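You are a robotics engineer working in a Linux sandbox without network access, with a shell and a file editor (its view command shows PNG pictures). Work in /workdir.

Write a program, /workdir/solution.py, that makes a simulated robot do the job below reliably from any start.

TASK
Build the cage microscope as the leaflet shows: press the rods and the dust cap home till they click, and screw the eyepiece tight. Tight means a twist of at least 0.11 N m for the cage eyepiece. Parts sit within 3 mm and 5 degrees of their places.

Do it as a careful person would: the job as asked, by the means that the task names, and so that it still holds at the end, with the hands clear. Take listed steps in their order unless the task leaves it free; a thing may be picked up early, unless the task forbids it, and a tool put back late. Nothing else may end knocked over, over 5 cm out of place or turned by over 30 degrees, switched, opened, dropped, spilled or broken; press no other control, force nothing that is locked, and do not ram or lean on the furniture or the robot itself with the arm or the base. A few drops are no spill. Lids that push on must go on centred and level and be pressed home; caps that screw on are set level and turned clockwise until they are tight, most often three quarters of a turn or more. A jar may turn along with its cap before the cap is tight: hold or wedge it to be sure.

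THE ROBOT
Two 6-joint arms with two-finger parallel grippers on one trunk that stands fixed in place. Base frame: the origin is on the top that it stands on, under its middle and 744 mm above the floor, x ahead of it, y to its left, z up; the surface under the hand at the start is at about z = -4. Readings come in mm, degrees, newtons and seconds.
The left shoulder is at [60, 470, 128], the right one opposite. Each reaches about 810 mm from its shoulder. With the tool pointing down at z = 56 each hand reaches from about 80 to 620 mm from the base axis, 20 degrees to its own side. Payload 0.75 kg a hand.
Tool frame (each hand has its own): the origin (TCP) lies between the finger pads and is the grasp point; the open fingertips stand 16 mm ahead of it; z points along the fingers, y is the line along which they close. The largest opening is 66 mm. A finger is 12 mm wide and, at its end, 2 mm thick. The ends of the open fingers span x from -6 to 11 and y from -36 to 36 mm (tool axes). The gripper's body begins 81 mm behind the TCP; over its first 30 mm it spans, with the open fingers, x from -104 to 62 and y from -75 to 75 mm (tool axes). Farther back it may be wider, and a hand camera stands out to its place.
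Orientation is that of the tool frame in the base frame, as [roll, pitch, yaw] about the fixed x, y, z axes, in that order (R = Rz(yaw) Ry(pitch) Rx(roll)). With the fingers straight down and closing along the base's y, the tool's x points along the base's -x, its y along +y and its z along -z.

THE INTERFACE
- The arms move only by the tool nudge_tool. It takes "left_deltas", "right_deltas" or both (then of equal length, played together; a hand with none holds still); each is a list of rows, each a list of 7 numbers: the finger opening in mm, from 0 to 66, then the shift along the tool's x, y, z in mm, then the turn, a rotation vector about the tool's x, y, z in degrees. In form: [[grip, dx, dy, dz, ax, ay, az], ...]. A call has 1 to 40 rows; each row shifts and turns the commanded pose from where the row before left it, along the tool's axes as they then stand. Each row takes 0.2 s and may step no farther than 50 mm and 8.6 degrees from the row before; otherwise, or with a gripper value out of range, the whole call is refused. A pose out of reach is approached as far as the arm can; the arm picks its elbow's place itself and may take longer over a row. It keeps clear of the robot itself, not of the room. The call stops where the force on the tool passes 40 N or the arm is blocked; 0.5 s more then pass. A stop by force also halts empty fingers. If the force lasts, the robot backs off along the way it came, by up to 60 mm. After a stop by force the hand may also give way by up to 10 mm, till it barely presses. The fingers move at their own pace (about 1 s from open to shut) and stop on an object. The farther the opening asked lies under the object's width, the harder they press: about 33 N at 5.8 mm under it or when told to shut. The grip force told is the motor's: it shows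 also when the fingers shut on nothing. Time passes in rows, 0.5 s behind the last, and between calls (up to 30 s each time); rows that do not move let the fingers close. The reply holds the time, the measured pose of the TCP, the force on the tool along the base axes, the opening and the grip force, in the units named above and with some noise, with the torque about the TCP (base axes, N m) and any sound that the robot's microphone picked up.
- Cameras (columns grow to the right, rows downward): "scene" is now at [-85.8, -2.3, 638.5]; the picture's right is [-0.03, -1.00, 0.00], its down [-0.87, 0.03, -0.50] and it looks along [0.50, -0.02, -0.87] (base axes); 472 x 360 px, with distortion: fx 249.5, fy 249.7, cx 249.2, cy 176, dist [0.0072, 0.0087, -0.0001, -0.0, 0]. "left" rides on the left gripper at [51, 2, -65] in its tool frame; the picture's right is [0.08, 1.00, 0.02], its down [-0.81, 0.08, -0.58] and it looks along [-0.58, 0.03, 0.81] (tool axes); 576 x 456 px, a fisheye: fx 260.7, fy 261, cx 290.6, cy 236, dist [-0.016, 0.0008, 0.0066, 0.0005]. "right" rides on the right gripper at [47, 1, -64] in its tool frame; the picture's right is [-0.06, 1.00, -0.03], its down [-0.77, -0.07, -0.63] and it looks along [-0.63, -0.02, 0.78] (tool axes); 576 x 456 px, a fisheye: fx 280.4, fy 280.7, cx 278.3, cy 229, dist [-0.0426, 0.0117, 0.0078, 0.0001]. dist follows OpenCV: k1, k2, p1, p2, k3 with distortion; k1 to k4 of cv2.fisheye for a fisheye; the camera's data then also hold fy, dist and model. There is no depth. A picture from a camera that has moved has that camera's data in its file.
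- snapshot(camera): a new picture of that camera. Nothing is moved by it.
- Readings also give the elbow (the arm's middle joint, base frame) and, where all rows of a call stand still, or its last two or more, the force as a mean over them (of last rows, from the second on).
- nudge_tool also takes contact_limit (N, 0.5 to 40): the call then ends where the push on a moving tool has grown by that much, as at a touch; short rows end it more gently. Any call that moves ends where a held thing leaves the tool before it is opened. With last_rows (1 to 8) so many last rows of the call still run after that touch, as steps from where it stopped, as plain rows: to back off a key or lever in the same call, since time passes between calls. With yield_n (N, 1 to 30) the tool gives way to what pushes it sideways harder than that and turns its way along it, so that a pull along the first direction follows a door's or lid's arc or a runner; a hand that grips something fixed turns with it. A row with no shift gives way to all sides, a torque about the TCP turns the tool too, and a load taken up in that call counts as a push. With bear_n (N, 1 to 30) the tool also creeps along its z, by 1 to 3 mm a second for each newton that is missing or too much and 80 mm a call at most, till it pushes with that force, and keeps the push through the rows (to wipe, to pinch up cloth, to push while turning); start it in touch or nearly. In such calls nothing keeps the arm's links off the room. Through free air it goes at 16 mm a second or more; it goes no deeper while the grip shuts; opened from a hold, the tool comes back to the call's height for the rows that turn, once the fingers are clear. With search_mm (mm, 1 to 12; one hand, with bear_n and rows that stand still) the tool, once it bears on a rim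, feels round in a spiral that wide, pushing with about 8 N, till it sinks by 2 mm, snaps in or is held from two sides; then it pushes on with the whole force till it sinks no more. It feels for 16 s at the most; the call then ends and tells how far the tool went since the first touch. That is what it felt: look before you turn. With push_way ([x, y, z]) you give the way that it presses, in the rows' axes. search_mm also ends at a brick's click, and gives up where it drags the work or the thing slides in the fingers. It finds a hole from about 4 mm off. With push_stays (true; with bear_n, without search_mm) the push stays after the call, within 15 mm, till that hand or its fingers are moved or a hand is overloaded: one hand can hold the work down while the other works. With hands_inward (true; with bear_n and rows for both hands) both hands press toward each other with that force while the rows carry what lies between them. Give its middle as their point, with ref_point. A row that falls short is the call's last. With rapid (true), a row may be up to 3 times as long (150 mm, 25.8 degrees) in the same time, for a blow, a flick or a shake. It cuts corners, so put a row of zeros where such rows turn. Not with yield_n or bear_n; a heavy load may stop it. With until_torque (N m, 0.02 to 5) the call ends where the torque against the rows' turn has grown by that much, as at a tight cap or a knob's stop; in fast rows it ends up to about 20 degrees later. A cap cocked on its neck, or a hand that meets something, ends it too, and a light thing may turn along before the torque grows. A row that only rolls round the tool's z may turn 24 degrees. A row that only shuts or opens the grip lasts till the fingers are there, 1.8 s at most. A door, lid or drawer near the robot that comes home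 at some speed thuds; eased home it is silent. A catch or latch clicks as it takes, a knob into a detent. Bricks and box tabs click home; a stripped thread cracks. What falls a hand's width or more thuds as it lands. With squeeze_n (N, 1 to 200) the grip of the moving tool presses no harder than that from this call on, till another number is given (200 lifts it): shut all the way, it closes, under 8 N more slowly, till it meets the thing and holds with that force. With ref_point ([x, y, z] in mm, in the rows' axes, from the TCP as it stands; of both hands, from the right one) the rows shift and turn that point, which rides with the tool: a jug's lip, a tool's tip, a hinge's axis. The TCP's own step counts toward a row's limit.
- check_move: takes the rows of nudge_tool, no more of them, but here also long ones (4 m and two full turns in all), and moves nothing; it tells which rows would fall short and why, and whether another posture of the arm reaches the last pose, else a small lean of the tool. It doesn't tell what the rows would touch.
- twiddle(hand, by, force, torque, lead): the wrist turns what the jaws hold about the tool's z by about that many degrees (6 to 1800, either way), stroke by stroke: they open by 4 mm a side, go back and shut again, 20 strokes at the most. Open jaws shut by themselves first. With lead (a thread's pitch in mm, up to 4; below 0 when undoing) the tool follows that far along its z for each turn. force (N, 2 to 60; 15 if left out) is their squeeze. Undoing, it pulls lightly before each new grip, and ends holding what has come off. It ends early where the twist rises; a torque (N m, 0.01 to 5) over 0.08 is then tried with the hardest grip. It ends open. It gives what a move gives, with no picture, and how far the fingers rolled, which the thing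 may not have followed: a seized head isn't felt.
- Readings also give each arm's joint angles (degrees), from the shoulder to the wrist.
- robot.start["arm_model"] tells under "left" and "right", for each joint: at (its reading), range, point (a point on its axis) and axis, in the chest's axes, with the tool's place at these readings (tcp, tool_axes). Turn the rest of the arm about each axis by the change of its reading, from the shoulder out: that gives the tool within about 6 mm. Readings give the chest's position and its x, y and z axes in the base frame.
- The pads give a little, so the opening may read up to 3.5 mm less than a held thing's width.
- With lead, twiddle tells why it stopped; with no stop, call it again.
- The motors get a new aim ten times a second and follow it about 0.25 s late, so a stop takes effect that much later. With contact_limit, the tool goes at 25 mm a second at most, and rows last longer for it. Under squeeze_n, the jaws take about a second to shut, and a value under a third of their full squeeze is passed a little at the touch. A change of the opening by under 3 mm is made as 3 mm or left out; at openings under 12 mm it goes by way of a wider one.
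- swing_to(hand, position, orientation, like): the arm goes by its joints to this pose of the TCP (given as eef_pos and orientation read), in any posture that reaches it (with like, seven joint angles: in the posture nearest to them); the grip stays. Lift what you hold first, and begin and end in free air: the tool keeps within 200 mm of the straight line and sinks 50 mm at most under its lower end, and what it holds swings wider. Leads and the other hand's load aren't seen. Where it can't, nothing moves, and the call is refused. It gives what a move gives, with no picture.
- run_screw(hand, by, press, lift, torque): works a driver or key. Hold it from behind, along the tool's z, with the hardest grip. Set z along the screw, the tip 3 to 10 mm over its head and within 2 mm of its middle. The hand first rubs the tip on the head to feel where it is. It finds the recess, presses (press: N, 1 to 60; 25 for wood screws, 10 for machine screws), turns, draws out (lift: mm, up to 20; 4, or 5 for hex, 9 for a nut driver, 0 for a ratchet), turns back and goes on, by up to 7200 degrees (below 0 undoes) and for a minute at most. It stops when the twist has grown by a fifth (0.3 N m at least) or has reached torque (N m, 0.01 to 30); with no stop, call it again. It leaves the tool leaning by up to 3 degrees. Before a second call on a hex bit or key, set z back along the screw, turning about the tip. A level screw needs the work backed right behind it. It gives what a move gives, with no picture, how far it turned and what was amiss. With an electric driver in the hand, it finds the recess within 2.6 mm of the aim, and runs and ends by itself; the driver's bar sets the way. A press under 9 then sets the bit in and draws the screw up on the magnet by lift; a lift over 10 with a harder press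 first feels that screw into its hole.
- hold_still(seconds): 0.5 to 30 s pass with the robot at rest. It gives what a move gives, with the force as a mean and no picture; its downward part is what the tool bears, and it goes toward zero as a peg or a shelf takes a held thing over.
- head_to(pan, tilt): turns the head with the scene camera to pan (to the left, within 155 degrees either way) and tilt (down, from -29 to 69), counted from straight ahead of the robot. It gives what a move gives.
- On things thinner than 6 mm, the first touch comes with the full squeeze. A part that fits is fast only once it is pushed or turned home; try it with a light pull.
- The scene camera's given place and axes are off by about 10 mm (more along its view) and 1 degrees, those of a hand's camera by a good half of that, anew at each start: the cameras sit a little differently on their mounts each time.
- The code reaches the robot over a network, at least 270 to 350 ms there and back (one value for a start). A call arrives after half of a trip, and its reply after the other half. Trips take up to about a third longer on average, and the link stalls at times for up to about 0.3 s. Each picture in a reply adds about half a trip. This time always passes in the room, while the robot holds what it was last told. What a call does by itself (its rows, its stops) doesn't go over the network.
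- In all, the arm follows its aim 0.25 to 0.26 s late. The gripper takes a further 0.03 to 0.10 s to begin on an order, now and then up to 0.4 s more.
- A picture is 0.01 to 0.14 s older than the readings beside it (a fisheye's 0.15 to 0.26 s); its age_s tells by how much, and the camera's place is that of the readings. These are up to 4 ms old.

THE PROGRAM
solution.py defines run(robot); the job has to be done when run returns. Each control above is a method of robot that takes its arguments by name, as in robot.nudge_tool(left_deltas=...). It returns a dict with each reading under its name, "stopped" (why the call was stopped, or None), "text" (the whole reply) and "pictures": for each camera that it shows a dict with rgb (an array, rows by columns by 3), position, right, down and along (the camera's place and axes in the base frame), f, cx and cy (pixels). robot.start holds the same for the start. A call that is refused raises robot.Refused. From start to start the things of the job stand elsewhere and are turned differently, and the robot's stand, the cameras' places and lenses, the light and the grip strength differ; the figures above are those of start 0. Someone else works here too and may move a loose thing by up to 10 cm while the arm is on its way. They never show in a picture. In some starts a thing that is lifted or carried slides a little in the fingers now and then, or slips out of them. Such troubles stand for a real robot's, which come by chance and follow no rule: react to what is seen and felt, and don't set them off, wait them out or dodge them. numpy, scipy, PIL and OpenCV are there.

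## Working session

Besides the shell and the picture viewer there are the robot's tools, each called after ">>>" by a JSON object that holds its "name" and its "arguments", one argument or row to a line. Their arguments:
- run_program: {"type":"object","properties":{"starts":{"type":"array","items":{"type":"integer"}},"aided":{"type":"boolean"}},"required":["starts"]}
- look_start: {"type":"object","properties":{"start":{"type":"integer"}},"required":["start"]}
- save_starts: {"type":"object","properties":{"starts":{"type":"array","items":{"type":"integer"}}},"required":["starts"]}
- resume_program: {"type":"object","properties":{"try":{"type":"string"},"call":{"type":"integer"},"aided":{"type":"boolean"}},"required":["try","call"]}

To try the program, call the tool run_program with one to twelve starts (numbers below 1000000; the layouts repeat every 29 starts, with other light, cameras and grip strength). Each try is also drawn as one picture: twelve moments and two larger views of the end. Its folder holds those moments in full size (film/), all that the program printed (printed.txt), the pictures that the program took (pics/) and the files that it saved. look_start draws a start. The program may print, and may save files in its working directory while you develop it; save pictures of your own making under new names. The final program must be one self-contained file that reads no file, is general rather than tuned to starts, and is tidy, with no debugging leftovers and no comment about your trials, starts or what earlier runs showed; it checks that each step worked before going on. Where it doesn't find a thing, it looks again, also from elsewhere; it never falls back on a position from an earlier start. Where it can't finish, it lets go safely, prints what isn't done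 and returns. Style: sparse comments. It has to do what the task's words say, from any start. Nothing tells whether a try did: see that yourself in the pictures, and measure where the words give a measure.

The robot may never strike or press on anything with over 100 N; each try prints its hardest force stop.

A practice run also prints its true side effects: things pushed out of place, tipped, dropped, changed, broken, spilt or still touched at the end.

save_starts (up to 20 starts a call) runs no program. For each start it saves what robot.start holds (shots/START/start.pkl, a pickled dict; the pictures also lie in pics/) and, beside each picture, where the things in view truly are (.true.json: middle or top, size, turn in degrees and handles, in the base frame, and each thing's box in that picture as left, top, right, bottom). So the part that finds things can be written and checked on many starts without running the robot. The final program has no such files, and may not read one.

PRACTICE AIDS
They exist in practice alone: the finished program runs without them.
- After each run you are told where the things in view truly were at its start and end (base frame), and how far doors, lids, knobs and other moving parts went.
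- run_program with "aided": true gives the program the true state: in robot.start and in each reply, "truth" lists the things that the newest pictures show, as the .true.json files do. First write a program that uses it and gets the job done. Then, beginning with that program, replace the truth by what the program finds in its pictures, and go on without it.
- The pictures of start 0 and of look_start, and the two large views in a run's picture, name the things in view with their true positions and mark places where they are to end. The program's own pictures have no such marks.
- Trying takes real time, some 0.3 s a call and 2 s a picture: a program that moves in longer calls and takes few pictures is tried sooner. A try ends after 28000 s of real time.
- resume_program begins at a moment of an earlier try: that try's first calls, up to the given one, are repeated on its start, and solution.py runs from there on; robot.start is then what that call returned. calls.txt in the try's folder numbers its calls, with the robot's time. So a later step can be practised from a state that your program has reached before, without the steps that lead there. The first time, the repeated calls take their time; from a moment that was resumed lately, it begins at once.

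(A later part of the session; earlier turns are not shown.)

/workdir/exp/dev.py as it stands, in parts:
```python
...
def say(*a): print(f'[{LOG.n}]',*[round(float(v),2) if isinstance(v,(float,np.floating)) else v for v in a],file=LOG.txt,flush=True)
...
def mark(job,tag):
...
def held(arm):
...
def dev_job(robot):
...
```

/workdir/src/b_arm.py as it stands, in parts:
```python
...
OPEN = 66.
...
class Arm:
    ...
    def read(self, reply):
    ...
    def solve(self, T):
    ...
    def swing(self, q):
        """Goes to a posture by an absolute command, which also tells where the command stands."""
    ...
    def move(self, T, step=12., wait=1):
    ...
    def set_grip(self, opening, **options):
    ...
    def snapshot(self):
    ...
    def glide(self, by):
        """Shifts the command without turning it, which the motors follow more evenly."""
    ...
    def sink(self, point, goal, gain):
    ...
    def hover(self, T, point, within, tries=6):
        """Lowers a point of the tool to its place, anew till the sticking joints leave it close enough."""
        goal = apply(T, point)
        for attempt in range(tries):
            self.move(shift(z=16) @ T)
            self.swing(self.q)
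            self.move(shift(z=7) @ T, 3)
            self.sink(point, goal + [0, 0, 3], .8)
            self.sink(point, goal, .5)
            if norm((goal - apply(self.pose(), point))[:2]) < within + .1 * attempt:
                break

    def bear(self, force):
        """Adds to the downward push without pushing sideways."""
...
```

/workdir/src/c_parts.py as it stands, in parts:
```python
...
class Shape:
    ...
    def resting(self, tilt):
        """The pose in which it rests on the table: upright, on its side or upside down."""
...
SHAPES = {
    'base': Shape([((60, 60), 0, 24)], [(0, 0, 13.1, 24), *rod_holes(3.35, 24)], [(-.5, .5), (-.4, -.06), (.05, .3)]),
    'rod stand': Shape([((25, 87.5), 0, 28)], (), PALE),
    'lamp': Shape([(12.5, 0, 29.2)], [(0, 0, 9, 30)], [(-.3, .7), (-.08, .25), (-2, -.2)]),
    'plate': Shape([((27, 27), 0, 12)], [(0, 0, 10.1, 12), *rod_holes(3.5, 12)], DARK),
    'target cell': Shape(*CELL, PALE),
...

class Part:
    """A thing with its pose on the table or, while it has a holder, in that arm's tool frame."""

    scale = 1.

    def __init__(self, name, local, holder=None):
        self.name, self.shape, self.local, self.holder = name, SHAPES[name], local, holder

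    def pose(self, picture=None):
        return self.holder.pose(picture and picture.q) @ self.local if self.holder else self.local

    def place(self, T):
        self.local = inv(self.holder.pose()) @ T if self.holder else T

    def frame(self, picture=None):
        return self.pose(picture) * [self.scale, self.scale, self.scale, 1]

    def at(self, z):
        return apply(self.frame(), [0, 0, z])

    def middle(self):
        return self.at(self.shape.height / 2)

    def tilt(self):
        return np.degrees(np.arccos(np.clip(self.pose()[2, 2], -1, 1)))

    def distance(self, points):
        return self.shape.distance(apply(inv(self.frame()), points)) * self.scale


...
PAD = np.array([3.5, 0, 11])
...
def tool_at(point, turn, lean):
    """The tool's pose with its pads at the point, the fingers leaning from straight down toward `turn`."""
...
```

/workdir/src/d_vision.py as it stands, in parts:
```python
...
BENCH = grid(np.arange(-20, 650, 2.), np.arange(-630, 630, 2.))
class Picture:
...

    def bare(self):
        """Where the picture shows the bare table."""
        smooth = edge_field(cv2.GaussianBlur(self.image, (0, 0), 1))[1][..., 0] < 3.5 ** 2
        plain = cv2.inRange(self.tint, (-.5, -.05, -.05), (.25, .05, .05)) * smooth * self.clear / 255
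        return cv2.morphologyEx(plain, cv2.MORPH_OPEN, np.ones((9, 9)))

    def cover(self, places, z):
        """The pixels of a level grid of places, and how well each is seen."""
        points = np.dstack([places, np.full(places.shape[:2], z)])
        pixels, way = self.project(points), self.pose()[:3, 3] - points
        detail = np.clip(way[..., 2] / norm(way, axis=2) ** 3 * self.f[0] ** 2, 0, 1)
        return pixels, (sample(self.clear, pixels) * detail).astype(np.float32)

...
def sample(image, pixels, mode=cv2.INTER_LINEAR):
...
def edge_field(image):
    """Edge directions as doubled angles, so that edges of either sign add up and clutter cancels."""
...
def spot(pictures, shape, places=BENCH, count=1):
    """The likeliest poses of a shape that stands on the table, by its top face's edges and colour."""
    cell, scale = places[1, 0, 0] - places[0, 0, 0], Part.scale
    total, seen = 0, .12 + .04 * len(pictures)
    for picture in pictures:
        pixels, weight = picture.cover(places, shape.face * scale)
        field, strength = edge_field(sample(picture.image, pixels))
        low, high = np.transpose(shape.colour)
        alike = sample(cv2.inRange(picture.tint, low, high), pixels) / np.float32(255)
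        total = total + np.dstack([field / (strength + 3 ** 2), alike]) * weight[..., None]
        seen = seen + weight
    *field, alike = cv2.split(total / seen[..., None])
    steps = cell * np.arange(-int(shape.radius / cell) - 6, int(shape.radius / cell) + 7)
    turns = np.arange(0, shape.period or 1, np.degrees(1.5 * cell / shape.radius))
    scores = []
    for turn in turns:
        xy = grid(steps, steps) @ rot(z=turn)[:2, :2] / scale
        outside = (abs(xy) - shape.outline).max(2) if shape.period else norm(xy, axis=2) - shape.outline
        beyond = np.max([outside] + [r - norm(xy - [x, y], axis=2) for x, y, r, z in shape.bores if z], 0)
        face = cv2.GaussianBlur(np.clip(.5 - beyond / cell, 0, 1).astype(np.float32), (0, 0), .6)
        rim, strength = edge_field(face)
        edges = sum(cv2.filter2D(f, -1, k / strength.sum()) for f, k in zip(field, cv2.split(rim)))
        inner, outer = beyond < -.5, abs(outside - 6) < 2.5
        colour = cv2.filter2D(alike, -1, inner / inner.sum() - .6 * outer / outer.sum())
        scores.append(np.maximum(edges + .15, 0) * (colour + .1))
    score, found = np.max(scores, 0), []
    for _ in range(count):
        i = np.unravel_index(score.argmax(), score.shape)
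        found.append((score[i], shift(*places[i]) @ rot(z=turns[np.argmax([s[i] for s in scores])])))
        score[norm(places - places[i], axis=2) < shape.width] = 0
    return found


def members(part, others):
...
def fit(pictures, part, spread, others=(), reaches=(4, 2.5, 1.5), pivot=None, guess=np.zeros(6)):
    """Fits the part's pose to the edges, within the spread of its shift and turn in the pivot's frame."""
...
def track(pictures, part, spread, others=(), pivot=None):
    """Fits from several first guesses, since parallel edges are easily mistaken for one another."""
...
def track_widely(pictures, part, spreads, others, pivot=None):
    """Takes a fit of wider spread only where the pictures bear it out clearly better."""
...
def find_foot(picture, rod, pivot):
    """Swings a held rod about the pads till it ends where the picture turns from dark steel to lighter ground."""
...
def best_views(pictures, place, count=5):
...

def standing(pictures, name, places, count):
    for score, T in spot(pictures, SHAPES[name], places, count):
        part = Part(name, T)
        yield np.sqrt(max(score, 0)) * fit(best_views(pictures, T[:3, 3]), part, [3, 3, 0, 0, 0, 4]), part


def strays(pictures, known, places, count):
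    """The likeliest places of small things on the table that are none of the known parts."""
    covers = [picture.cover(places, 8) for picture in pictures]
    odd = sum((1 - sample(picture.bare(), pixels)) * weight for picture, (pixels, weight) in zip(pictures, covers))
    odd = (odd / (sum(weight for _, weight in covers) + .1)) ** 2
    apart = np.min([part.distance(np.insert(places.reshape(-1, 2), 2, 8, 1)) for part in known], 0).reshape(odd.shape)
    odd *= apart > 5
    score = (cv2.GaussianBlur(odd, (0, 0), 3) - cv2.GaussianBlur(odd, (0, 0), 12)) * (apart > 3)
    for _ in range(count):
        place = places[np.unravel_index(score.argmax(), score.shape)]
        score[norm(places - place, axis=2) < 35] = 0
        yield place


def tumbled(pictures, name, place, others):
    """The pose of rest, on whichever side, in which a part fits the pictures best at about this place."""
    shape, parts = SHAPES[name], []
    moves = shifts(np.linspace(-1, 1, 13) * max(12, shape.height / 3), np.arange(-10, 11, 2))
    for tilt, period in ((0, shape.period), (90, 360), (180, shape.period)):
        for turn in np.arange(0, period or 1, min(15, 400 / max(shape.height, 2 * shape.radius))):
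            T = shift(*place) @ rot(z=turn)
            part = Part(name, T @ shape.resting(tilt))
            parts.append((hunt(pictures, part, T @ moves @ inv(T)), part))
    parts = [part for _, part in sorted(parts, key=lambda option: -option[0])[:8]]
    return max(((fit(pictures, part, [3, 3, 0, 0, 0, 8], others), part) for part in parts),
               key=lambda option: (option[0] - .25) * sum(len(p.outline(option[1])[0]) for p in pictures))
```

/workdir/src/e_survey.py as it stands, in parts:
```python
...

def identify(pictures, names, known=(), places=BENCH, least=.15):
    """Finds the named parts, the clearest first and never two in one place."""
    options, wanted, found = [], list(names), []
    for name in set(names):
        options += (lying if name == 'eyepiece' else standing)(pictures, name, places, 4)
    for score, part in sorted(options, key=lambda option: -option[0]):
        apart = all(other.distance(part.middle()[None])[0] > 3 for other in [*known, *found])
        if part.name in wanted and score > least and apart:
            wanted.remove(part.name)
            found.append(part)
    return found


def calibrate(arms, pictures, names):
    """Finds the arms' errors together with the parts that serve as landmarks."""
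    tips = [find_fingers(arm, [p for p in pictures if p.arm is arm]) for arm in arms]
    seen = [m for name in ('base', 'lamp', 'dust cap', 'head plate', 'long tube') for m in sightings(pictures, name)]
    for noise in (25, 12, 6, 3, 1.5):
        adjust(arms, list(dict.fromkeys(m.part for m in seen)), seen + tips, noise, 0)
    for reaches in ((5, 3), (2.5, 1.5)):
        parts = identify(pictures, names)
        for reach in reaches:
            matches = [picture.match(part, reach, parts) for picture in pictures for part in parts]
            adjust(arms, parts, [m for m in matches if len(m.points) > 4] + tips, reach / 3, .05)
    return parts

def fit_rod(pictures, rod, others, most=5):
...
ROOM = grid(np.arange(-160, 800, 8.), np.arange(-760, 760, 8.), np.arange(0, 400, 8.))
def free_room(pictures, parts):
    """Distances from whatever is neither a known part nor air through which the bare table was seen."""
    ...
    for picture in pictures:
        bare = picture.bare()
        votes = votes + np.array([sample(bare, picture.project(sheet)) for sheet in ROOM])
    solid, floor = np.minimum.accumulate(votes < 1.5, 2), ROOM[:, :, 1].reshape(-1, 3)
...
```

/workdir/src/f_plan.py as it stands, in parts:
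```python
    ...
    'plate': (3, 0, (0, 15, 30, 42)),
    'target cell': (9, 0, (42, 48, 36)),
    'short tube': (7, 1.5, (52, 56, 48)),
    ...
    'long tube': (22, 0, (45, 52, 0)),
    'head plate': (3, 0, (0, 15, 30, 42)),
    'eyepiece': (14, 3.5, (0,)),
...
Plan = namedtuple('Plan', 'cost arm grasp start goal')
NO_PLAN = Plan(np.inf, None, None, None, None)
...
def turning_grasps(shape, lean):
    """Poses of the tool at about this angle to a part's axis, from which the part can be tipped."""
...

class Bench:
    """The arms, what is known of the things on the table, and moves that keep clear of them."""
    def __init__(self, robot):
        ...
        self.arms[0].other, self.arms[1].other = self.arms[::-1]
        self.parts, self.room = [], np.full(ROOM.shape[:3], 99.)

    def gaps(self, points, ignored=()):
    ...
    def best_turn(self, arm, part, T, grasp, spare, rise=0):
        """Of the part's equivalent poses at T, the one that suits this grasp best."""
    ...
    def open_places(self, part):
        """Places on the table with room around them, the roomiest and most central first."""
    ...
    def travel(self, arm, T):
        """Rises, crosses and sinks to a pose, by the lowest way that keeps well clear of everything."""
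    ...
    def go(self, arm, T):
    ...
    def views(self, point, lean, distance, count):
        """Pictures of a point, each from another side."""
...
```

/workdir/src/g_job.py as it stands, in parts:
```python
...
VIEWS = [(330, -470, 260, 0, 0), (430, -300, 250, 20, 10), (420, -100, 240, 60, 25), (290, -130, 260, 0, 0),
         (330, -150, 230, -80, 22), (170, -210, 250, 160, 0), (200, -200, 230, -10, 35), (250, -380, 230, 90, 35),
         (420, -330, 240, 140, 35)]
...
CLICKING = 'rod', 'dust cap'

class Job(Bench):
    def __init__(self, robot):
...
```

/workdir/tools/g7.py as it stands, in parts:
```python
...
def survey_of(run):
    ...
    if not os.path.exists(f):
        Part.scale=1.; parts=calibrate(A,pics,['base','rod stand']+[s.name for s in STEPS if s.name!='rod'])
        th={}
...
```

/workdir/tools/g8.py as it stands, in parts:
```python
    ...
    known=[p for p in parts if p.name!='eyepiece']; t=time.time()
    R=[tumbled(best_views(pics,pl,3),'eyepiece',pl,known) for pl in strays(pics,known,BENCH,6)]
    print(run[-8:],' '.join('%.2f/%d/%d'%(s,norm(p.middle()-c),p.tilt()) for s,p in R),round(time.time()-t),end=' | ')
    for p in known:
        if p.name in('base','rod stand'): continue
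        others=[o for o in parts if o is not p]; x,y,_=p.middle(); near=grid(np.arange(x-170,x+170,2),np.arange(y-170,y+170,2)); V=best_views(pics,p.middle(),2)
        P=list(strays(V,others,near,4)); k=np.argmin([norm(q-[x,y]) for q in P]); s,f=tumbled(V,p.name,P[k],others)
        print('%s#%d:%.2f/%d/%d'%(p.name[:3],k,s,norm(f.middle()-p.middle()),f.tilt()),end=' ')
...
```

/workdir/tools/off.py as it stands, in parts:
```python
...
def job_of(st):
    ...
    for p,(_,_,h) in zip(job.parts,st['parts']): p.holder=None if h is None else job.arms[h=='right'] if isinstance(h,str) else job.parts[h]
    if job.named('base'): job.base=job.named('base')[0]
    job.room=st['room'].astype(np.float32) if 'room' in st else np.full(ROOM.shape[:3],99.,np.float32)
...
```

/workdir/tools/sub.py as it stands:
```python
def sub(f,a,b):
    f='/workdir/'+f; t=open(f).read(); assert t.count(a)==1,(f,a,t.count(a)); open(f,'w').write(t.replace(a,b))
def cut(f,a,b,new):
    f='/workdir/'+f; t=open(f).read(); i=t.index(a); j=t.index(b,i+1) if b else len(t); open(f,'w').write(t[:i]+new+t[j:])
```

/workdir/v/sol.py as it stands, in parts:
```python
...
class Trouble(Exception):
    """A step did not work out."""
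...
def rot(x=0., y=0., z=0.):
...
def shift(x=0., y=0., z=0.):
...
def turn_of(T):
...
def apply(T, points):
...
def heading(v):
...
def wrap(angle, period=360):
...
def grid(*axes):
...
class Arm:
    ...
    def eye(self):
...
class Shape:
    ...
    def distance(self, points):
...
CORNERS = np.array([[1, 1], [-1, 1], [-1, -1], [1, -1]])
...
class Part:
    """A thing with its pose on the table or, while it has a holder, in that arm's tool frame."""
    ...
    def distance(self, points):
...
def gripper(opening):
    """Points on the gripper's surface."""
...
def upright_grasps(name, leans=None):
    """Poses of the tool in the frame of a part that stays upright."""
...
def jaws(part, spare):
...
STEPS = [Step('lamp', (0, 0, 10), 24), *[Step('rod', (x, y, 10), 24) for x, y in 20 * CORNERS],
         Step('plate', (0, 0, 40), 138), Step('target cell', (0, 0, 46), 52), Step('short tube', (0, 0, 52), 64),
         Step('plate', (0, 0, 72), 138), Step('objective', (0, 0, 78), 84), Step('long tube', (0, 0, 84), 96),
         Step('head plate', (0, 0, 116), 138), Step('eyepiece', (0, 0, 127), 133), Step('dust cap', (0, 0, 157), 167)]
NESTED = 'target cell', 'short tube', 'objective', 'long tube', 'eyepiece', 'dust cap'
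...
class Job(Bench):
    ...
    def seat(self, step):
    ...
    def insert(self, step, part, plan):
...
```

View /workdir/v/a.png

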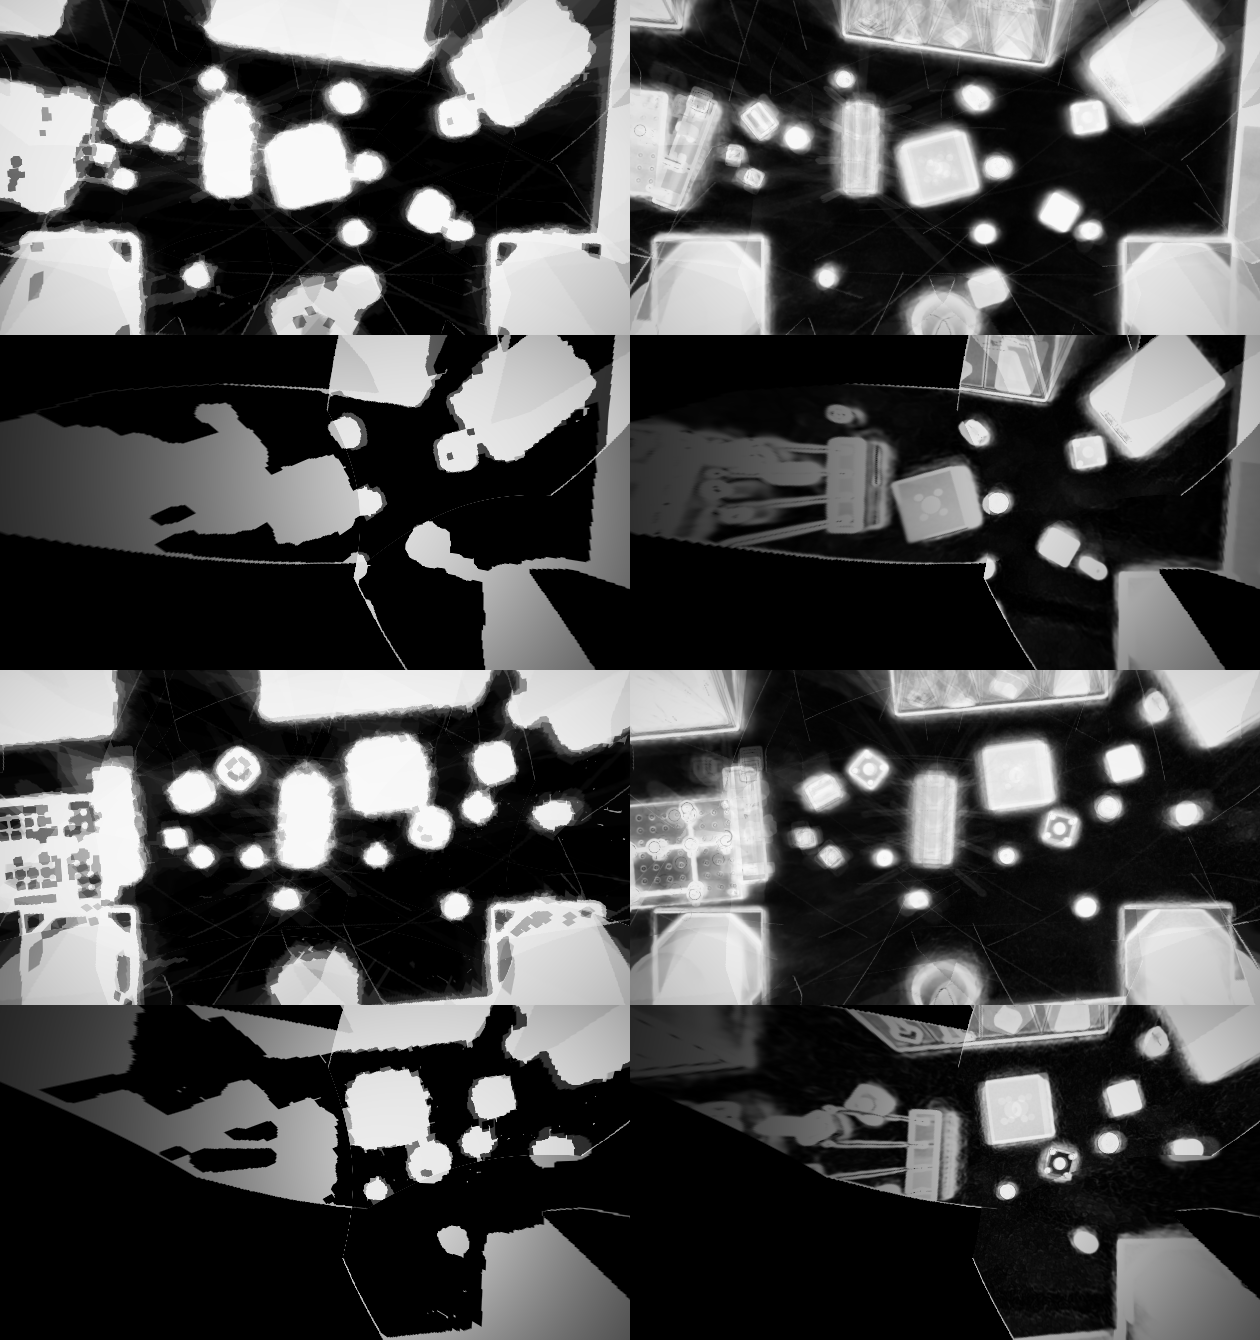

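```bash
cd /workdir/tools && cat > /tmp/ed.py <<'E'
from sub import *
cut('src/d_vision.py',"    def bare(self):","    def cover",'''    def roughness(self):
        return edge_field(cv2.GaussianBlur(self.image, (0, 0), 1))[1][..., 0]

''')
sub('src/e_survey.py',"        bare = picture.bare()\n","""        bare = cv2.inRange(picture.tint, (-.5, -.05, -.05), (.25, .05, .05)) * (picture.roughness() < 12)
        bare = cv2.morphologyEx(bare * picture.clear / 255, cv2.MORPH_OPEN, np.ones((9, 9)))
""")
cut('src/d_vision.py','def strays','    for _ in range(count):\n        place','''def strays(pictures, shape, known, places, count):
    """The likeliest places of things of this size on the table that are none of the known parts."""
    odd, seen, size = 0, .1, max(shape.radius, 8)
    for picture in pictures:
        pixels, weight = picture.cover(places, min(shape.radius, 10))
        bare = np.exp(-((picture.tint / np.float32([.3, .15, .15])) ** 2).sum(2) - picture.roughness() / 50)
        odd, seen = odd + sample(1 - bare, pixels) * weight, seen + weight
    apart = np.min([part.distance(np.insert(places.reshape(-1, 2), 2, 8, 1)) for part in known], 0).reshape(odd.shape)
    odd *= (apart > 4) / seen
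    score = cv2.GaussianBlur(odd, (0, 0), .3 * size) - cv2.GaussianBlur(odd, (0, 0), .7 * size)
''')
E
PYTHONPATH=. python3 /tmp/ed.py; sed -i "s/strays(pics,known/strays(pics,SHAPES['eyepiece'],known/; s/strays(V,others/strays(V,p.shape,others/" g8.py; python3 g8.py
```

```text
_start12 0.33/576/90 0.36/572/90 0.26/319/90 0.26/326/90 0.53/6/90 0.24/310/90 4 | dus#0:0.89/0/0 lam#0:0.87/0/0 tar#0:0.84/0/0 sho#0:0.85/0/0 pla#0:0.84/0/0 lon#0:0.88/0/180 pla#0:0.80/0/0 hea#0:0.82/0/0 obj#0:0.81/0/0 
_start16 0.39/587/0 0.33/556/90 0.40/4/90 0.19/16/90 0.21/152/90 0.18/232/90 4 | dus#0:0.90/0/0 lam#1:0.87/0/0 pla#0:0.82/0/0 tar#0:0.86/0/0 obj#0:0.80/0/0 lon#0:0.87/0/180 sho#0:0.81/0/180 pla#0:0.83/0/0 hea#0:0.78/0/0 
_start21 0.39/476/90 0.44/8/90 0.37/494/90 0.34/9/90 0.23/384/180 0.17/92/90 4 | sho#0:0.90/0/0 lam#0:0.88/0/0 dus#0:0.87/0/0 lon#1:0.91/0/0 hea#0:0.84/0/0 tar#0:0.86/0/0 pla#0:0.76/0/0 obj#0:0.80/0/0 pla#0:0.81/0/0 
_start27 0.22/205/90 0.15/240/90 0.31/88/0 0.49/9/90 0.29/68/0 0.03/382/90 4 | dus#0:0.88/0/0 lon#0:0.91/0/180 tar#0:0.90/0/0 obj#1:0.83/0/0 pla#0:0.85/0/0 sho#0:0.84/0/0 pla#0:0.83/0/0 hea#0:0.80/0/0 lam#0:0.72/0/0 
_start28 0.36/379/90 0.14/89/90 0.29/442/90 0.52/8/90 0.17/344/90 0.29/164/90 4 | dus#0:0.90/0/0 sho#0:0.89/0/0 lam#0:0.88/0/0 lon#0:0.60/5/0 tar#0:0.88/0/0 obj#0:0.87/0/0 hea#0:0.80/0/0 pla#0:0.82/0/0 pla#0:0.81/0/0 
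0_start0 0.38/276/90 0.32/328/90 0.57/5/90 0.26/217/90 0.20/340/90 0.21/321/180 4 | dus#0:0.90/0/0 lon#0:0.90/0/0 obj#1:0.85/0/0 sho#0:0.85/0/0 pla#0:0.82/0/0 pla#0:0.87/0/0 hea#0:0.81/0/0 lam#0:0.88/0/0 tar#0:0.85/0/0 
0_start2 0.29/82/90 0.25/141/90 0.51/6/90 0.15/362/90 0.14/377/180 0.18/102/0 4 | dus#2:0.90/0/0 lon#0:0.87/0/0 lam#3:0.88/0/0 sho#0:0.88/0/0 hea#0:0.82/0/0 tar#0:0.86/0/0 obj#1:0.86/0/0 pla#0:0.83/1/0 pla#0:0.62/3/0 
0_start3 0.26/439/90 0.27/508/90 0.15/161/90 0.20/217/90 0.15/226/90 0.46/7/90 4 | lon#0:0.90/0/180 dus#0:0.88/0/0 sho#0:0.88/0/0 tar#0:0.89/0/0 hea#0:0.79/0/0 lam#1:0.83/0/0 pla#0:0.83/0/0 obj#0:0.85/0/0 pla#0:0.79/0/0 
0_start4 0.34/422/90 0.34/491/0 0.24/178/90 0.51/8/90 0.16/169/90 0.21/218/90 4 | dus#0:0.88/0/0 lon#0:0.88/0/180 lam#0:0.87/0/0 obj#1:0.82/0/0 tar#0:0.84/0/0 pla#0:0.87/0/0 hea#0:0.81/0/0 pla#0:0.79/0/0 sho#0:0.85/0/0 
0_start5 0.37/713/90 0.33/751/0 0.10/503/90 0.10/453/90 0.11/251/90 0.10/435/90 4 | tar#0:0.91/0/0 dus#0:0.90/0/0 sho#0:0.82/0/180 obj#0:0.86/0/0 lam#0:0.83/0/0 lon#0:0.88/0/0 pla#0:0.77/0/0 hea#0:0.81/0/0 pla#1:0.72/0/0 
```

```bash
cd /workdir/tools && cat > g10.py <<'E'
from off import *
for s in (.93,1.07):
  Part.scale=s; rods=[Part('rod',shift(x*s,y*s,10*s)) for x,y in 20*CORNERS]
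  for step in STEPS:
    if step.name not in NESTED[:4]: continue
    print(s,step.name,end=': ')
    for lean in (0,30,36,42,48,52,56,60):
        g=upright_grasps(step.name,[lean])[0]; part=Part(step.name,np.eye(4))
        r=max((min(rod.distance(apply(shift(z=step.seat[2]*s+h)@rot(z=t)@g,gripper(jaws(part,3)))).min() for rod in rods for h in (0,10,20,30,40,50,60,70,80)),t) for t in (0,15,30,45))
        print(f'{lean}:{r[0]:.1f}@{r[1]}',end=' ')
    print()
E
python3 g10.py; cd ..; grep -h "take" runs/020_start[0345]/dev.txt | grep -E "cell|tube|objec" | cut -c1-130
```

```text
0.93 target cell: 0:-2.3@15 30:-2.0@45 36:0.3@45 42:2.2@45 48:3.8@45 52:4.5@45 56:5.3@45 60:5.7@45 
0.93 short tube: 0:0.4@0 30:-1.7@0 36:-1.4@45 42:-0.1@45 48:1.0@45 52:1.5@45 56:2.0@45 60:2.4@45 
0.93 objective: 0:-1.0@0 30:-0.9@0 36:0.3@45 42:2.2@45 48:3.8@45 52:4.5@45 56:5.3@45 60:5.7@45 
0.93 long tube: 0:2.4@0 30:-1.4@0 36:-1.4@15 42:-1.2@45 48:-0.1@45 52:0.7@45 56:1.1@45 60:1.5@45 
1.07 target cell: 0:-1.9@15 30:-2.0@45 36:1.0@45 42:3.2@45 48:4.9@45 52:5.7@45 56:6.4@45 60:7.0@45 
1.07 short tube: 0:0.8@0 30:-1.4@0 36:-1.2@45 42:0.2@45 48:1.2@45 52:1.8@45 56:2.3@45 60:2.8@45 
1.07 objective: 0:-1.0@0 30:-1.2@0 36:1.0@45 42:3.2@45 48:4.9@45 52:5.7@45 56:6.4@45 60:7.0@45 
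1.07 long tube: 0:3.1@0 30:-1.0@15 36:-1.4@0 42:-0.9@45 48:0.3@45 52:0.9@45 56:1.5@45 60:1.9@45 
[390] take target cell right cost 9.44 lean 48 [ 87.  14. 131. -94.  34. 131.] [  44.   30.   91.   60.   65. -107.] to [297. -14.
[440] take short tube left cost 9.93 lean 52 [-37.  38.  90. -74.  31. 103.] [-48.  46.  62. -47.  86. 111.] to [297. -14.  54.]
[639] take objective right cost 8.31 lean 42 [ 41.  43.  72.  52.  56. -89.] [ 71.  15. 104. -43.  38.  73.] to [297. -15.  81.]
[655] take objective right cost 8.2 lean 42 [  33.   41.   77.   51.   70. -106.] [ 71.  15. 104. -43.  38.  73.] to [297. -15.  8
[703] take long tube right cost 7.9 lean 52 [  22.   29.  103.   52.   82. -135.] [ 73.  13. 109. -65.  37.  94.] to [297. -14.  8
[323] take target cell left cost 7.87 lean 48 [-20.  39.  84. -49.  76. 123.] [-78.  37.  78.  50.  33. -66.] to [ 277. -129.   47
[367] take short tube right cost 9.97 lean 52 [  13.   17.  129.   76.   54. -138.] [  34.   21.  107.   53.   76. -128.] to [ 276
[446] take objective right cost 8.47 lean 48 [102.  18. 124. -44.  74. 144.] [  35.   17.  106.   49.   77. -121.] to [ 276. -129.
[487] take long tube right cost 8.93 lean 52 [ 58.  43.  77. -57.  73. 112.] [  34.   16.  105.   52.   81. -121.] to [ 276. -129.
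[651] take target cell right cost 8.17 lean 48 [ 61.  45.  75. -60.  40.  90.] [  56.   45.   64.   35.  104. -127.] to [209. -36.
[703] take short tube right cost 10.75 lean 52 [ 97.  21. 125. -63.  64. 145.] [  55.   47.   62.   38.  107. -126.] to [208. -36.
[815] take objective left cost 9.62 lean 42 [ -70.   10.  135.   16.   73. -159.] [-58.  50.  44. -45. 103. 114.] to [208. -36.  7
[834] take objective left cost 20.72 lean 36 [ -81.    1.  143.    7.   70. -165.] [-60.  48.  46. -40. 100. 114.] to [208. -36.  
[1128] take long tube left cost 8.3 lean 0 [-43.  41.  65.  -7.  74. 136.] [ -71.   35.   58.   -7.   86. -121.] to [209. -36.  85
[295] take target cell right cost 8.24 lean 48 [ 76.  36.  90. -40.  87. 138.] [ 58.  35.  82. -50.  78. 116.] to [ 436. -146.   4
[332] take short tube right cost 10.0 lean 56 [ 50.  29. 110. -48.  82. 147.] [ 61.  37.  82. -56.  82. 121.] to [ 435. -146.   50
[407] take objective left cost 9.27 lean 48 [-40.  38.  88. -41.  87. 139.] [-64.  55.  39.  25.  44. -38.] to [ 436. -146.   75.]
[449] take long tube right cost 9.86 lean 0 [ -2.   3. 127.  -1.  52. -31.] [ 40.  29.  70.  -0.  83. -55.] to [ 436. -148.   81.]
```

```bash
cd /workdir/tools && cat > /tmp/ed.py <<'E'
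from sub import *
cut('src/f_plan.py',"    'target cell': (","    'head plate': (","""    'target cell': (8, 0, (48, 54, 42)),
    'short tube': (7, 1.5, (54, 58, 50)),
    'objective': (8, 0, (48, 54, 42)),
    'long tube': (21, 1.5, (54, 0, 58, 50)),
""")
sub('src/b_arm.py',"""        goal = apply(T, point)
        for attempt in range(tries):
            self.move(shift(z=16) @ T)
            self.swing(self.q)
            self.move(shift(z=7) @ T, 3)
""","""        goal, above = apply(T, point), np.array([0, 0, 7.])
        for attempt in range(tries):
            self.move(shift(z=16) @ T)
            self.swing(self.q)
            self.move(shift(*above) @ T, 3)
            above += .6 * np.clip(goal + [0, 0, 7] - apply(self.pose(), point), -3, 3)
""")
# shapes: poses of rest
sub('src/c_parts.py',"""

class Part:""","""TILTS = {'base': [0], 'rod stand': [0], 'rod': [90], 'plate': [0, 90], 'short tube': [0, 90], 'long tube': [0, 90]}


class Part:""")
sub('src/d_vision.py',"""    for tilt, period in ((0, shape.period), (90, 360), (180, shape.period)):
        for turn in np.arange(0, period or 1, min(15, 400 / max(shape.height, 2 * shape.radius))):
""","""    for tilt in TILTS.get(name, [0, 90, 180]):
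        for turn in np.arange(0, 360 if tilt == 90 else shape.period or 1, 400 / max(shape.height, 2 * shape.radius)):
""")
sub('src/d_vision.py',"""        odd, seen = odd + sample(1 - bare, pixels) * weight, seen + weight""","""        odd = odd + sample((1 - bare) * (1 + picture.coloured(shape)), pixels) * weight
        seen = seen + weight""")
sub('src/d_vision.py',"""        low, high = np.transpose(shape.colour)
        alike = sample(cv2.inRange(picture.tint, low, high), pixels) / np.float32(255)
""","""        alike = sample(picture.coloured(shape), pixels)
""")
sub('src/d_vision.py',"    def roughness(self):","""    def coloured(self, shape):
        return cv2.inRange(self.tint, *np.transpose(shape.colour)) / np.float32(255)

    def roughness(self):""")
cut('src/d_vision.py','def standing','def strays','')
cut('src/e_survey.py','def identify','def calibrate','''def identify(pictures, names):
    """Finds the named upright parts, the clearest first and never two in one place."""
    options, wanted, found = [], list(names), []
    for name in dict.fromkeys(names):
        for score, T in spot(pictures, SHAPES[name], BENCH, 4):
            part = Part(name, T)
            options.append((max(score, 0) ** .5 * fit(best_views(pictures, T[:3, 3]), part, [3, 3, 0, 0, 0, 4]), part))
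    for score, part in sorted(options, key=lambda option: -option[0]):
        if part.name in wanted and score > .25 and all(other.distance(part.middle()[None])[0] > 3 for other in found):
            wanted.remove(part.name)
            found.append(part)
    return found


''')
cut('src/g_job.py','class Job(Bench)',None,'''class Scout(Bench):
    """Finds the things and keeps track of them."""

    def survey(self, aside=0):
        pictures = []
        for arm in self.arms:
            for x, y, z, turn, lean in VIEWS:
                self.go(arm, tool_at([x + aside, -y * arm.sign, z - aside / 2], (aside - turn) * arm.sign, lean))
                pictures.append(arm.snapshot())
        return pictures

    def take_stock(self):
        for arm in self.arms:
            arm.swing(arm.solve(tool_at([330, 470 * arm.sign, 260], 0, 0)))
        names, pictures = ['base', 'rod stand'] + [step.name for step in STEPS if step.name != 'rod'], self.survey()
        self.parts = calibrate(self.arms, pictures, [name for name in names if name != 'eyepiece'])
        self.room = free_room(pictures, self.parts)
        for name in names:
            if len(self.named(name)) < names.count(name):
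                self.parts.append(self.seek(name, pictures, BENCH))
        self.room = free_room(pictures, self.parts)
        self.base, self.stand = self.named('base')[0], self.named('rod stand')[0]
        for y in (-67.5, -22.5, 22.5, 67.5):
            rod = Part('rod', shift(0, y * Part.scale, 5 * Part.scale), self.stand)
            fit_rod(best_views(pictures, rod.middle(), 8), rod, self.parts)
            self.parts.append(rod)

    def named(self, name):
        return [part for part in self.parts if part.name == name]

    def seek(self, name, pictures, places, known=None):
        """Takes a closer look at the likeliest places; where that fails, looks over the whole table anew."""
        known = known or self.parts
        for aside in (25, -25, None):
            guesses = [tumbled(best_views(pictures, place, 3), name, place, known)
                       for place in strays(pictures, SHAPES[name], known, places, 4 + len(pictures) // 2)]
            for _, guess in sorted((g for g in guesses if g[0] > .22), key=lambda g: -g[0])[:4]:
                closer = list(self.views(guess.middle(), 15, 90, 2))
                score, part = tumbled(closer, name, guess.middle()[:2], known) if closer else (0, None)
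                if score > .47:
                    return part
            if aside:
                pictures, places = self.survey(aside), BENCH
        raise Trouble(f'the {name} is not to be found')

    def locate(self, part):
        """Checks that a part is where it was last known to be, and looks around for it if not."""
        (x, y, _), old = part.middle(), part.pose()
        pictures = list(self.views([x, y, 20], 15, 170, 2))
        if part.holder is self.stand and fit_rod(pictures, part, self.parts) > .35:
            return
        if track(pictures, part, [2, 2, .5, 0, 0, 2], self.parts) > .55:
            return
        known = [other for other in self.parts if part not in (other, other.holder)]
        T = self.seek(part.name, pictures, grid(*[np.arange(v - 200, v + 200, 2) for v in (x, y)]), known).local
        if part in (self.base, self.stand):
            turn = heading((inv(old) @ T)[:, 0])
            T = T @ rot(z=wrap(turn, part.shape.period) - turn)
        part.holder, part.local = None, T

    def confirm(self, part, picture):
        if part.holder is self.stand:
            score = 1.3 * track([picture], part, [.5, .5, .5, .7, .7, 0], self.parts, shift(*part.at(11)))
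        else:
            score = track_widely([picture], part, [[d, d, .4, 0, 0, 2] for d in (1.5, 5)], self.parts)
        if score < .42:
            raise Trouble(f'the {part.name} is not where it was')

    def in_hand(self, part, picture):
        pads = picture.arm.pose() @ shift(*PAD)
        if part.name != 'rod':
            return track_widely([picture], part, [[.8, .5, .8, 1, 1, 1], [4, .5, 4, 1, 7, 1]], self.parts, pads)
        x, _, z = part.pose()[:3, 2] @ pads[:3, :3]
        pads = pads @ rot(y=heading([z, x]))
        for _ in range(2):
            score = track_widely([picture], part, [[0, .4, slide, .4, 0, 0] for slide in (.6, 4)], self.parts, pads)
            find_foot(picture, part, pads)
        return score


class Job(Scout):
    """The steps of the build."""

    def seat(self, step):
        return self.base.pose() @ shift(*Part.scale * np.array(step.seat))

    def rise(self, step):
        top = max(part.at(part.shape.height)[2] for part in members(self.base, self.parts))
        return (step.entry * Part.scale + 25 if step.name == 'rod' else top + 15) - self.seat(step)[2, 3]

    def take(self, part, plan):
        arm = plan.arm
        part.place(plan.start)
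        self.go(arm, shift(z=25) @ part.pose() @ plan.grasp @ shift(z=-35))
        self.confirm(part, arm.snapshot())
        T = part.pose() @ plan.grasp
        arm.grip = jaws(part, 16)
        arm.hover(T, PAD, 1.2)
        self.confirm(part, arm.snapshot())
        if norm((part.pose() @ plan.grasp - arm.pose())[:3, 3]) > 4.5:
            raise Trouble(f'the fingers are not at the {part.name}')
        arm.set_grip(0)
        part.holder, part.local = arm, inv(arm.pose()) @ part.pose()
        part.local[1, 3] -= apply(part.local @ plan.grasp, PAD)[1]
        if not holds(arm, part):
            raise Trouble(f'the fingers missed the {part.name}')
        arm.move(shift(z=35) @ T, 6)

    def let_go(self, part, holder=None, rise=40):
        arm = part.holder
        arm.swing(arm.q)
        T = part.pose()
        arm.set_grip(jaws(part, 3))
        part.holder = holder
        part.place(T)
        arm.move(shift(z=rise) @ arm.pose(), 5)
        arm.grip = OPEN

    def set_down(self, part, plan):
        arm = plan.arm
        self.travel(arm, shift(z=20) @ plan.goal @ inv(part.local))
        self.in_hand(part, arm.snapshot())
        arm.move(shift(z=-1.5) @ plan.goal @ inv(part.local), 3)
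        self.let_go(part)

    def choose(self, step):
        loose = [part for part in self.named(step.name) if part not in self.built]
        return min(loose, key=lambda part: self.plan(part, part.pose(), *self.onward(step)).cost)

    def onward(self, step):
        return self.seat(step), upright_grasps(step.name), self.rise(step)

    def fetch(self, step, part):
        """Takes a part so that it can be built in; where that is awkward, by way of another place."""
        for _ in range(4):
            plan = self.plan(part, part.pose(), *self.onward(step))
            detour = self.staging(part, self.onward(step)) if plan.cost > 10 and part.name != 'rod' else NO_PLAN
            if detour.cost + 3 >= plan.cost:
                break
            self.take(part, detour)
            self.set_down(part, detour)
        if plan.cost == np.inf:
            raise Trouble(f'the {part.name} cannot be reached')
        self.take(part, plan)
        return plan

    def staging(self, part, onward):
        """A move to an open place that brings the part nearer to a pose from which it can be built in."""
        tilt, places, options = 90 * round(part.tilt() / 90), list(itertools.islice(self.open_places(part), 12)), []
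        for after in dict.fromkeys([max(tilt - 90, 0), tilt]):
            grasps = turning_grasps(part.shape, (tilt + after) / 2) if tilt else upright_grasps(part.name, (0, 15, 30, 45))
            for place, turn in itertools.product(places, range(0, 360, 60 if after == 90 else 360)):
                T = place @ rot(z=turn) @ part.shape.resting(after)
                first = self.plan(part, part.pose(), T, grasps) if len(options) < 4 else NO_PLAN
                if first.cost < np.inf:
                    then = self.plan(part, T, *((place, turning_grasps(part.shape, after - 45)) if after else onward))
                    options += [first._replace(cost=first.cost / 2 + then.cost)] * bool(then.cost < np.inf)
            if options:
                break
        return min(options, key=lambda plan: plan.cost, default=NO_PLAN)

    def insert(self, step, part, plan):
        arm, base, seat = plan.arm, self.base.pose(), inv(self.base.pose()) @ plan.goal
        entry = (step.entry - step.seat[2]) * Part.scale
        if step.name in NESTED:
            seat[:2, 3] = self.built[-1].local[:2, 3]

        def tool(height):
            return shift(z=height) @ self.base.pose() @ seat @ inv(part.local)

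        def height():
            return (part.pose() - self.base.pose() @ seat)[2, 3]

        def outlook(height):
            """Where to wait and look. A rod's foot only shows well before a plain corner of the base."""
            T = tool(height)
            if step.name != 'rod':
                return T
            eye, foot = (T @ arm.eye())[:3, 3], (T @ part.local)[:3, 3]
            corner = apply(self.base.frame(), [*39 * np.sign(step.seat[:2]), step.entry])
            return shift(*corner - foot + (eye - foot) * (foot - corner)[2] / (eye - foot)[2]) @ T

        def look():
            picture, self.base.local = arm.snapshot(), base
            self.in_hand(part, picture)
            if track([picture], self.base, [1.2, 1.2, .7, .2, .2, .7], self.parts, shift(*self.base.at(step.entry))) < .4:
                raise Trouble('the base is not where it was')

        self.travel(arm, outlook(self.rise(step)))
        for attempt in range(10):
            look()
            if height() > entry + 35:
                arm.move(tool(height() - 5), 3)
                arm.move(tool(entry + 18), 5)
                look()
            T = shift(*.5 * attempt ** .5 * rot(z=137 * attempt)[:2, 0]) @ tool(entry + 2.5)
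            foot = part.local[:3, 3]
            arm.hover(T, foot, .55)
            arm.sink(foot, apply(T, foot) - [0, 0, 7], .25)
            if entry - 3.5 < height() < entry - 1:
                arm.glide(np.array([0, 0, -2.5]))
            if height() < entry - 3:
                break
            if step.name == 'eyepiece':
                return
            arm.move(tool(entry + 18), 4)
            if step.name == 'rod':
                arm.move(outlook(entry + 25))
        else:
            raise Trouble(f'the {part.name} does not go in')
        arm.heard = ''
        if step.name == 'eyepiece':
            return
        arm.move(tool(-1.5), 3)
        if step.name in CLICKING:
            while 'snap' not in arm.heard and height() > -5:
                arm.bear(5)
        self.let_go(part, self.base, max(40, self.rise(step) - 10))
        part.local = seat

    def inspect(self, step, part):
        """Checks from the side that the part sits on its seat."""
        seat, pictures = part.local, []
        others = [other for other in self.parts if other is not part]
        self.base.local = shift(*self.base.local[:2, 3]) @ rot(z=heading(self.base.local[:, 0]))
        for picture in self.views(part.middle(), 35, 110, 3):
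            pictures.append(picture)
            track(pictures, self.base, [1.5, 1.5, .3, 0, 0, 1], others)
            part.local = seat
            score = track(pictures, part, [.7, .7, 2, 1, 1, 1], self.parts)
            off = inv(seat) @ part.local
            if score > .35 and norm(off[:3, 3]) < 2.2 and norm(turn_of(off)) < 4:
                return
        raise Trouble(f'the {part.name} does not sit right')

    def recover(self, part):
        """Gets the hands clear and finds out how things now stand."""
        for arm in self.arms:
            if part.holder is arm and not holds(arm, part):
                part.holder, part.local = None, shift(*part.middle()[:2])
            if arm.grip < OPEN:
                if part.holder is not arm:
                    arm.set_grip(max(arm.grip, arm.opening + 5))
                arm.move(shift(z=50) @ arm.pose(), 5)
                arm.grip = 0 if part.holder is arm else OPEN
        for thing in (self.base, self.stand, part):
            if thing.holder not in self.arms and (thing is not self.stand or part.holder is thing):
                self.locate(thing)

    def carry_out(self, step):
        part = self.choose(step)
        for attempt in range(4):
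            try:
                if attempt:
                    self.recover(part)
                if part.holder in self.arms:
                    raise RuntimeError('held')
                plan = self.fetch(step, part)
                self.insert(step, part, plan)
                self.inspect(step, part)
                self.built.append(part)
                return
            except Trouble as trouble:
                say('TROUBLE', trouble)
        raise Trouble(f'the {step.name} could not be put in')
''')
sub('src/f_plan.py',"class Bench:","""def holds(arm, part):
    return abs(arm.opening + 1.2 - part.shape.width * Part.scale) < 3


class Bench:""")
sub('src/f_plan.py',"        self.parts, self.room = [], np.full(ROOM.shape[:3], 99.)\n","        self.parts, self.built, self.room = [], [], np.full(ROOM.shape[:3], 99.)\n        self.base = self.stand = None\n")
sub('exp/dev.py',"job.base=job.named('base')[0]","job.base=job.named('base')[0]; job.stand=job.named('rod stand')[0]")
sub('tools/off.py',"job.base=job.named('base')[0]","job.base=job.named('base')[0]; job.stand=job.named('rod stand')[0]; job.built=[job.parts[i] for i in st.get('built',[])]")
E
PYTHONPATH=. python3 /tmp/ed.py
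sed -i 's/BENCH,6)/BENCH,13)/; s/for p in known:/for p in []:/' g8.py; sed -i "s/s.name!='rod'\]/s.name not in('rod','eyepiece')]/" g7.py; python3 g8.py
cat > ../exp/e10.py <<'E'
def tr(name='cage eyepiece'):
    return [(t['centre'],t['yaw'],t['tilt'],t['foot_top_z']) for t in LOG.last.get('truth',[]) if t['name'] in(name,'cage base')]
def run(robot):
    job=dev_job(robot); robot=job.robot
    try:
        step=STEPS[12]; part=job.named('eyepiece')[0]; arm=part.holder
        goal=job.best_turn(arm,part,job.seat(step),inv(part.local),3,job.rise(step))[1]
        job.insert(step,part,Plan(0,arm,None,None,goal)); say(tr())
        for i in range(2): arm.bear(4); say(*held(arm),arm.force)
        mark(job,'in')
        for i in range(2):
            r=robot.twiddle(hand=arm.side,by=360,lead=1,torque=.15); arm.read(r); say(r['text']); say(tr(),arm.q)
        arm.snapshot()
    except Exception: say(traceback.format_exc())
E
python3 build.py dev e10 ../runs/020_start3@held
```

```text
_start12 0.53/6/90 0.26/326/90 0.25/319/90 0.25/311/90 0.35/576/90 0.25/162/90 0.36/572/90 0.20/697/90 0.19/207/90 0.33/704/90 0.21/610/90 0.19/326/90 0.21/380/90 7 | 
_start16 0.40/4/90 0.39/587/0 0.33/556/90 0.24/720/90 0.20/232/90 0.20/153/90 0.15/328/90 0.15/332/90 0.32/331/90 0.10/222/90 0.09/180/90 0.28/186/90 0.13/574/90 7 | 
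_start21 0.44/8/90 0.39/476/90 0.23/384/180 0.23/135/90 0.37/495/0 0.23/533/90 0.23/258/90 0.32/217/90 0.15/218/90 0.19/631/0 0.10/281/90 0.22/535/90 0.27/11/90 7 | 
_start27 0.49/9/90 0.22/206/90 0.13/236/90 0.19/139/180 0.32/126/90 0.20/312/90 0.33/89/0 0.20/196/90 0.26/740/90 0.29/68/0 0.17/379/90 0.29/139/90 0.25/206/90 7 | 
_start28 0.52/8/90 0.23/594/180 0.35/379/90 0.22/370/90 0.20/506/90 0.27/511/90 0.24/15/90 0.22/484/90 0.09/218/90 0.14/252/90 0.28/438/90 0.24/158/90 0.11/83/90 7 | 
0_start0 0.57/5/90 0.32/328/90 0.20/217/90 0.23/322/90 0.38/276/90 0.19/347/90 0.27/217/90 0.27/470/90 0.14/417/90 0.18/326/90 0.35/215/90 0.24/310/90 0.20/260/90 7 | 
0_start2 0.56/6/90 0.25/136/0 0.28/82/90 0.18/134/90 0.22/253/0 0.16/377/180 0.18/98/90 0.15/362/90 0.19/293/90 0.16/12/90 0.24/522/90 0.22/182/90 0.19/197/90 7 | 
0_start3 0.27/439/90 0.17/159/90 0.46/7/90 0.27/508/90 0.14/226/90 0.19/126/90 0.22/215/90 0.23/474/90 0.20/529/90 0.20/157/90 0.24/447/90 0.20/183/90 0.07/234/90 7 | 
0_start4 0.51/8/90 0.21/14/90 0.32/424/90 0.16/169/90 0.31/188/90 0.11/184/90 0.14/217/90 0.19/100/90 0.20/217/90 0.34/491/0 0.26/534/90 0.27/348/90 0.10/391/180 7 | 
0_start5 0.45/9/90 0.32/752/0 0.37/714/90 0.15/508/90 0.10/453/90 0.10/480/90 0.10/434/90 0.17/253/90 0.14/267/90 0.14/512/90 0.22/840/90 0.15/529/90 0.18/553/90 7 | 
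resume at call 644
```

>>> {"name": "resume_program", "arguments": {
  "try": "020_start3",
  "call": 644,
  "aided": true
}}

```text
start 3: the program ran to its end; ended at 1427 s after 17 calls; force stops 0; side effects: wj rod3 is still touched; picture: runs/021_start3/film.png
truly, at the start (base frame, mm): cage base middle [269.0, -130.0, 9.0], turned 89.0 degrees; lamp puck middle [173.0, -29.0, 12.0], turned -124.0 degrees; cage plate middle [374.0, -23.0, 3.0], turned -94.0 degrees; target cell middle [437.0, 172.0, 6.0], turned -100.0 degrees; short spacer tube middle [357.0, -232.0, 7.0], turned 175.0 degrees; cage plate middle [194.0, -258.0, 3.0], turned -100.0 degrees; objective cell middle [127.0, -183.0, 6.0], turned -92.0 degrees; long spacer tube middle [462.0, -119.0, 13.0], turned 57.0 degrees; head plate middle [224.0, -349.0, 6.0], turned 12.0 degrees; cage rod middle [266.0, 128.0, 67.0], turned -107.0 degrees; cage rod middle [306.0, 105.0, 68.0], turned -122.0 degrees; cage rod middle [347.0, 79.0, 68.0], turned -96.0 degrees; cage rod middle [385.0, 55.0, 68.0], turned -122.0 degrees; cage eyepiece middle [402.0, -140.0, 12.0], turned -163.0 degrees; dust cap middle [180.0, 106.0, 4.0], turned -174.0 degrees; rod stand middle [326.0, 90.0, 11.0], turned -122.0 degrees
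truly, at the end (base frame, mm): cage base middle [269.0, -130.0, 9.0], turned 89.0 degrees; lamp puck middle [269.0, -130.0, 23.0], turned -19.0 degrees; cage plate middle [269.0, -130.0, 78.0], turned -1.0 degrees; target cell middle [269.0, -129.0, 54.0], turned -27.0 degrees; short spacer tube middle [268.0, -129.0, 61.0], turned -141.0 degrees; cage plate middle [269.0, -130.0, 45.0], turned -91.0 degrees; long spacer tube middle [269.0, -130.0, 101.0], turned -139.0 degrees; head plate middle [269.0, -130.0, 126.0], turned -1.0 degrees; cage rod middle [290.0, -151.0, 74.0], turned -30.0 degrees; cage rod middle [290.0, -109.0, 74.0], turned 135.0 degrees; cage rod middle [249.0, -109.0, 74.0], turned -134.0 degrees; cage rod middle [248.0, -151.0, 74.0], turned -31.0 degrees; cage eyepiece middle [269.0, -130.0, 153.0], turned -130.0 degrees; dust cap middle [180.0, 106.0, 4.0], turned -174.0 degrees; steering mirror middle [283.0, 398.0, 43.0], turned -92.0 degrees; expander lens middle [340.0, 396.0, 43.0], turned -92.0 degrees
```

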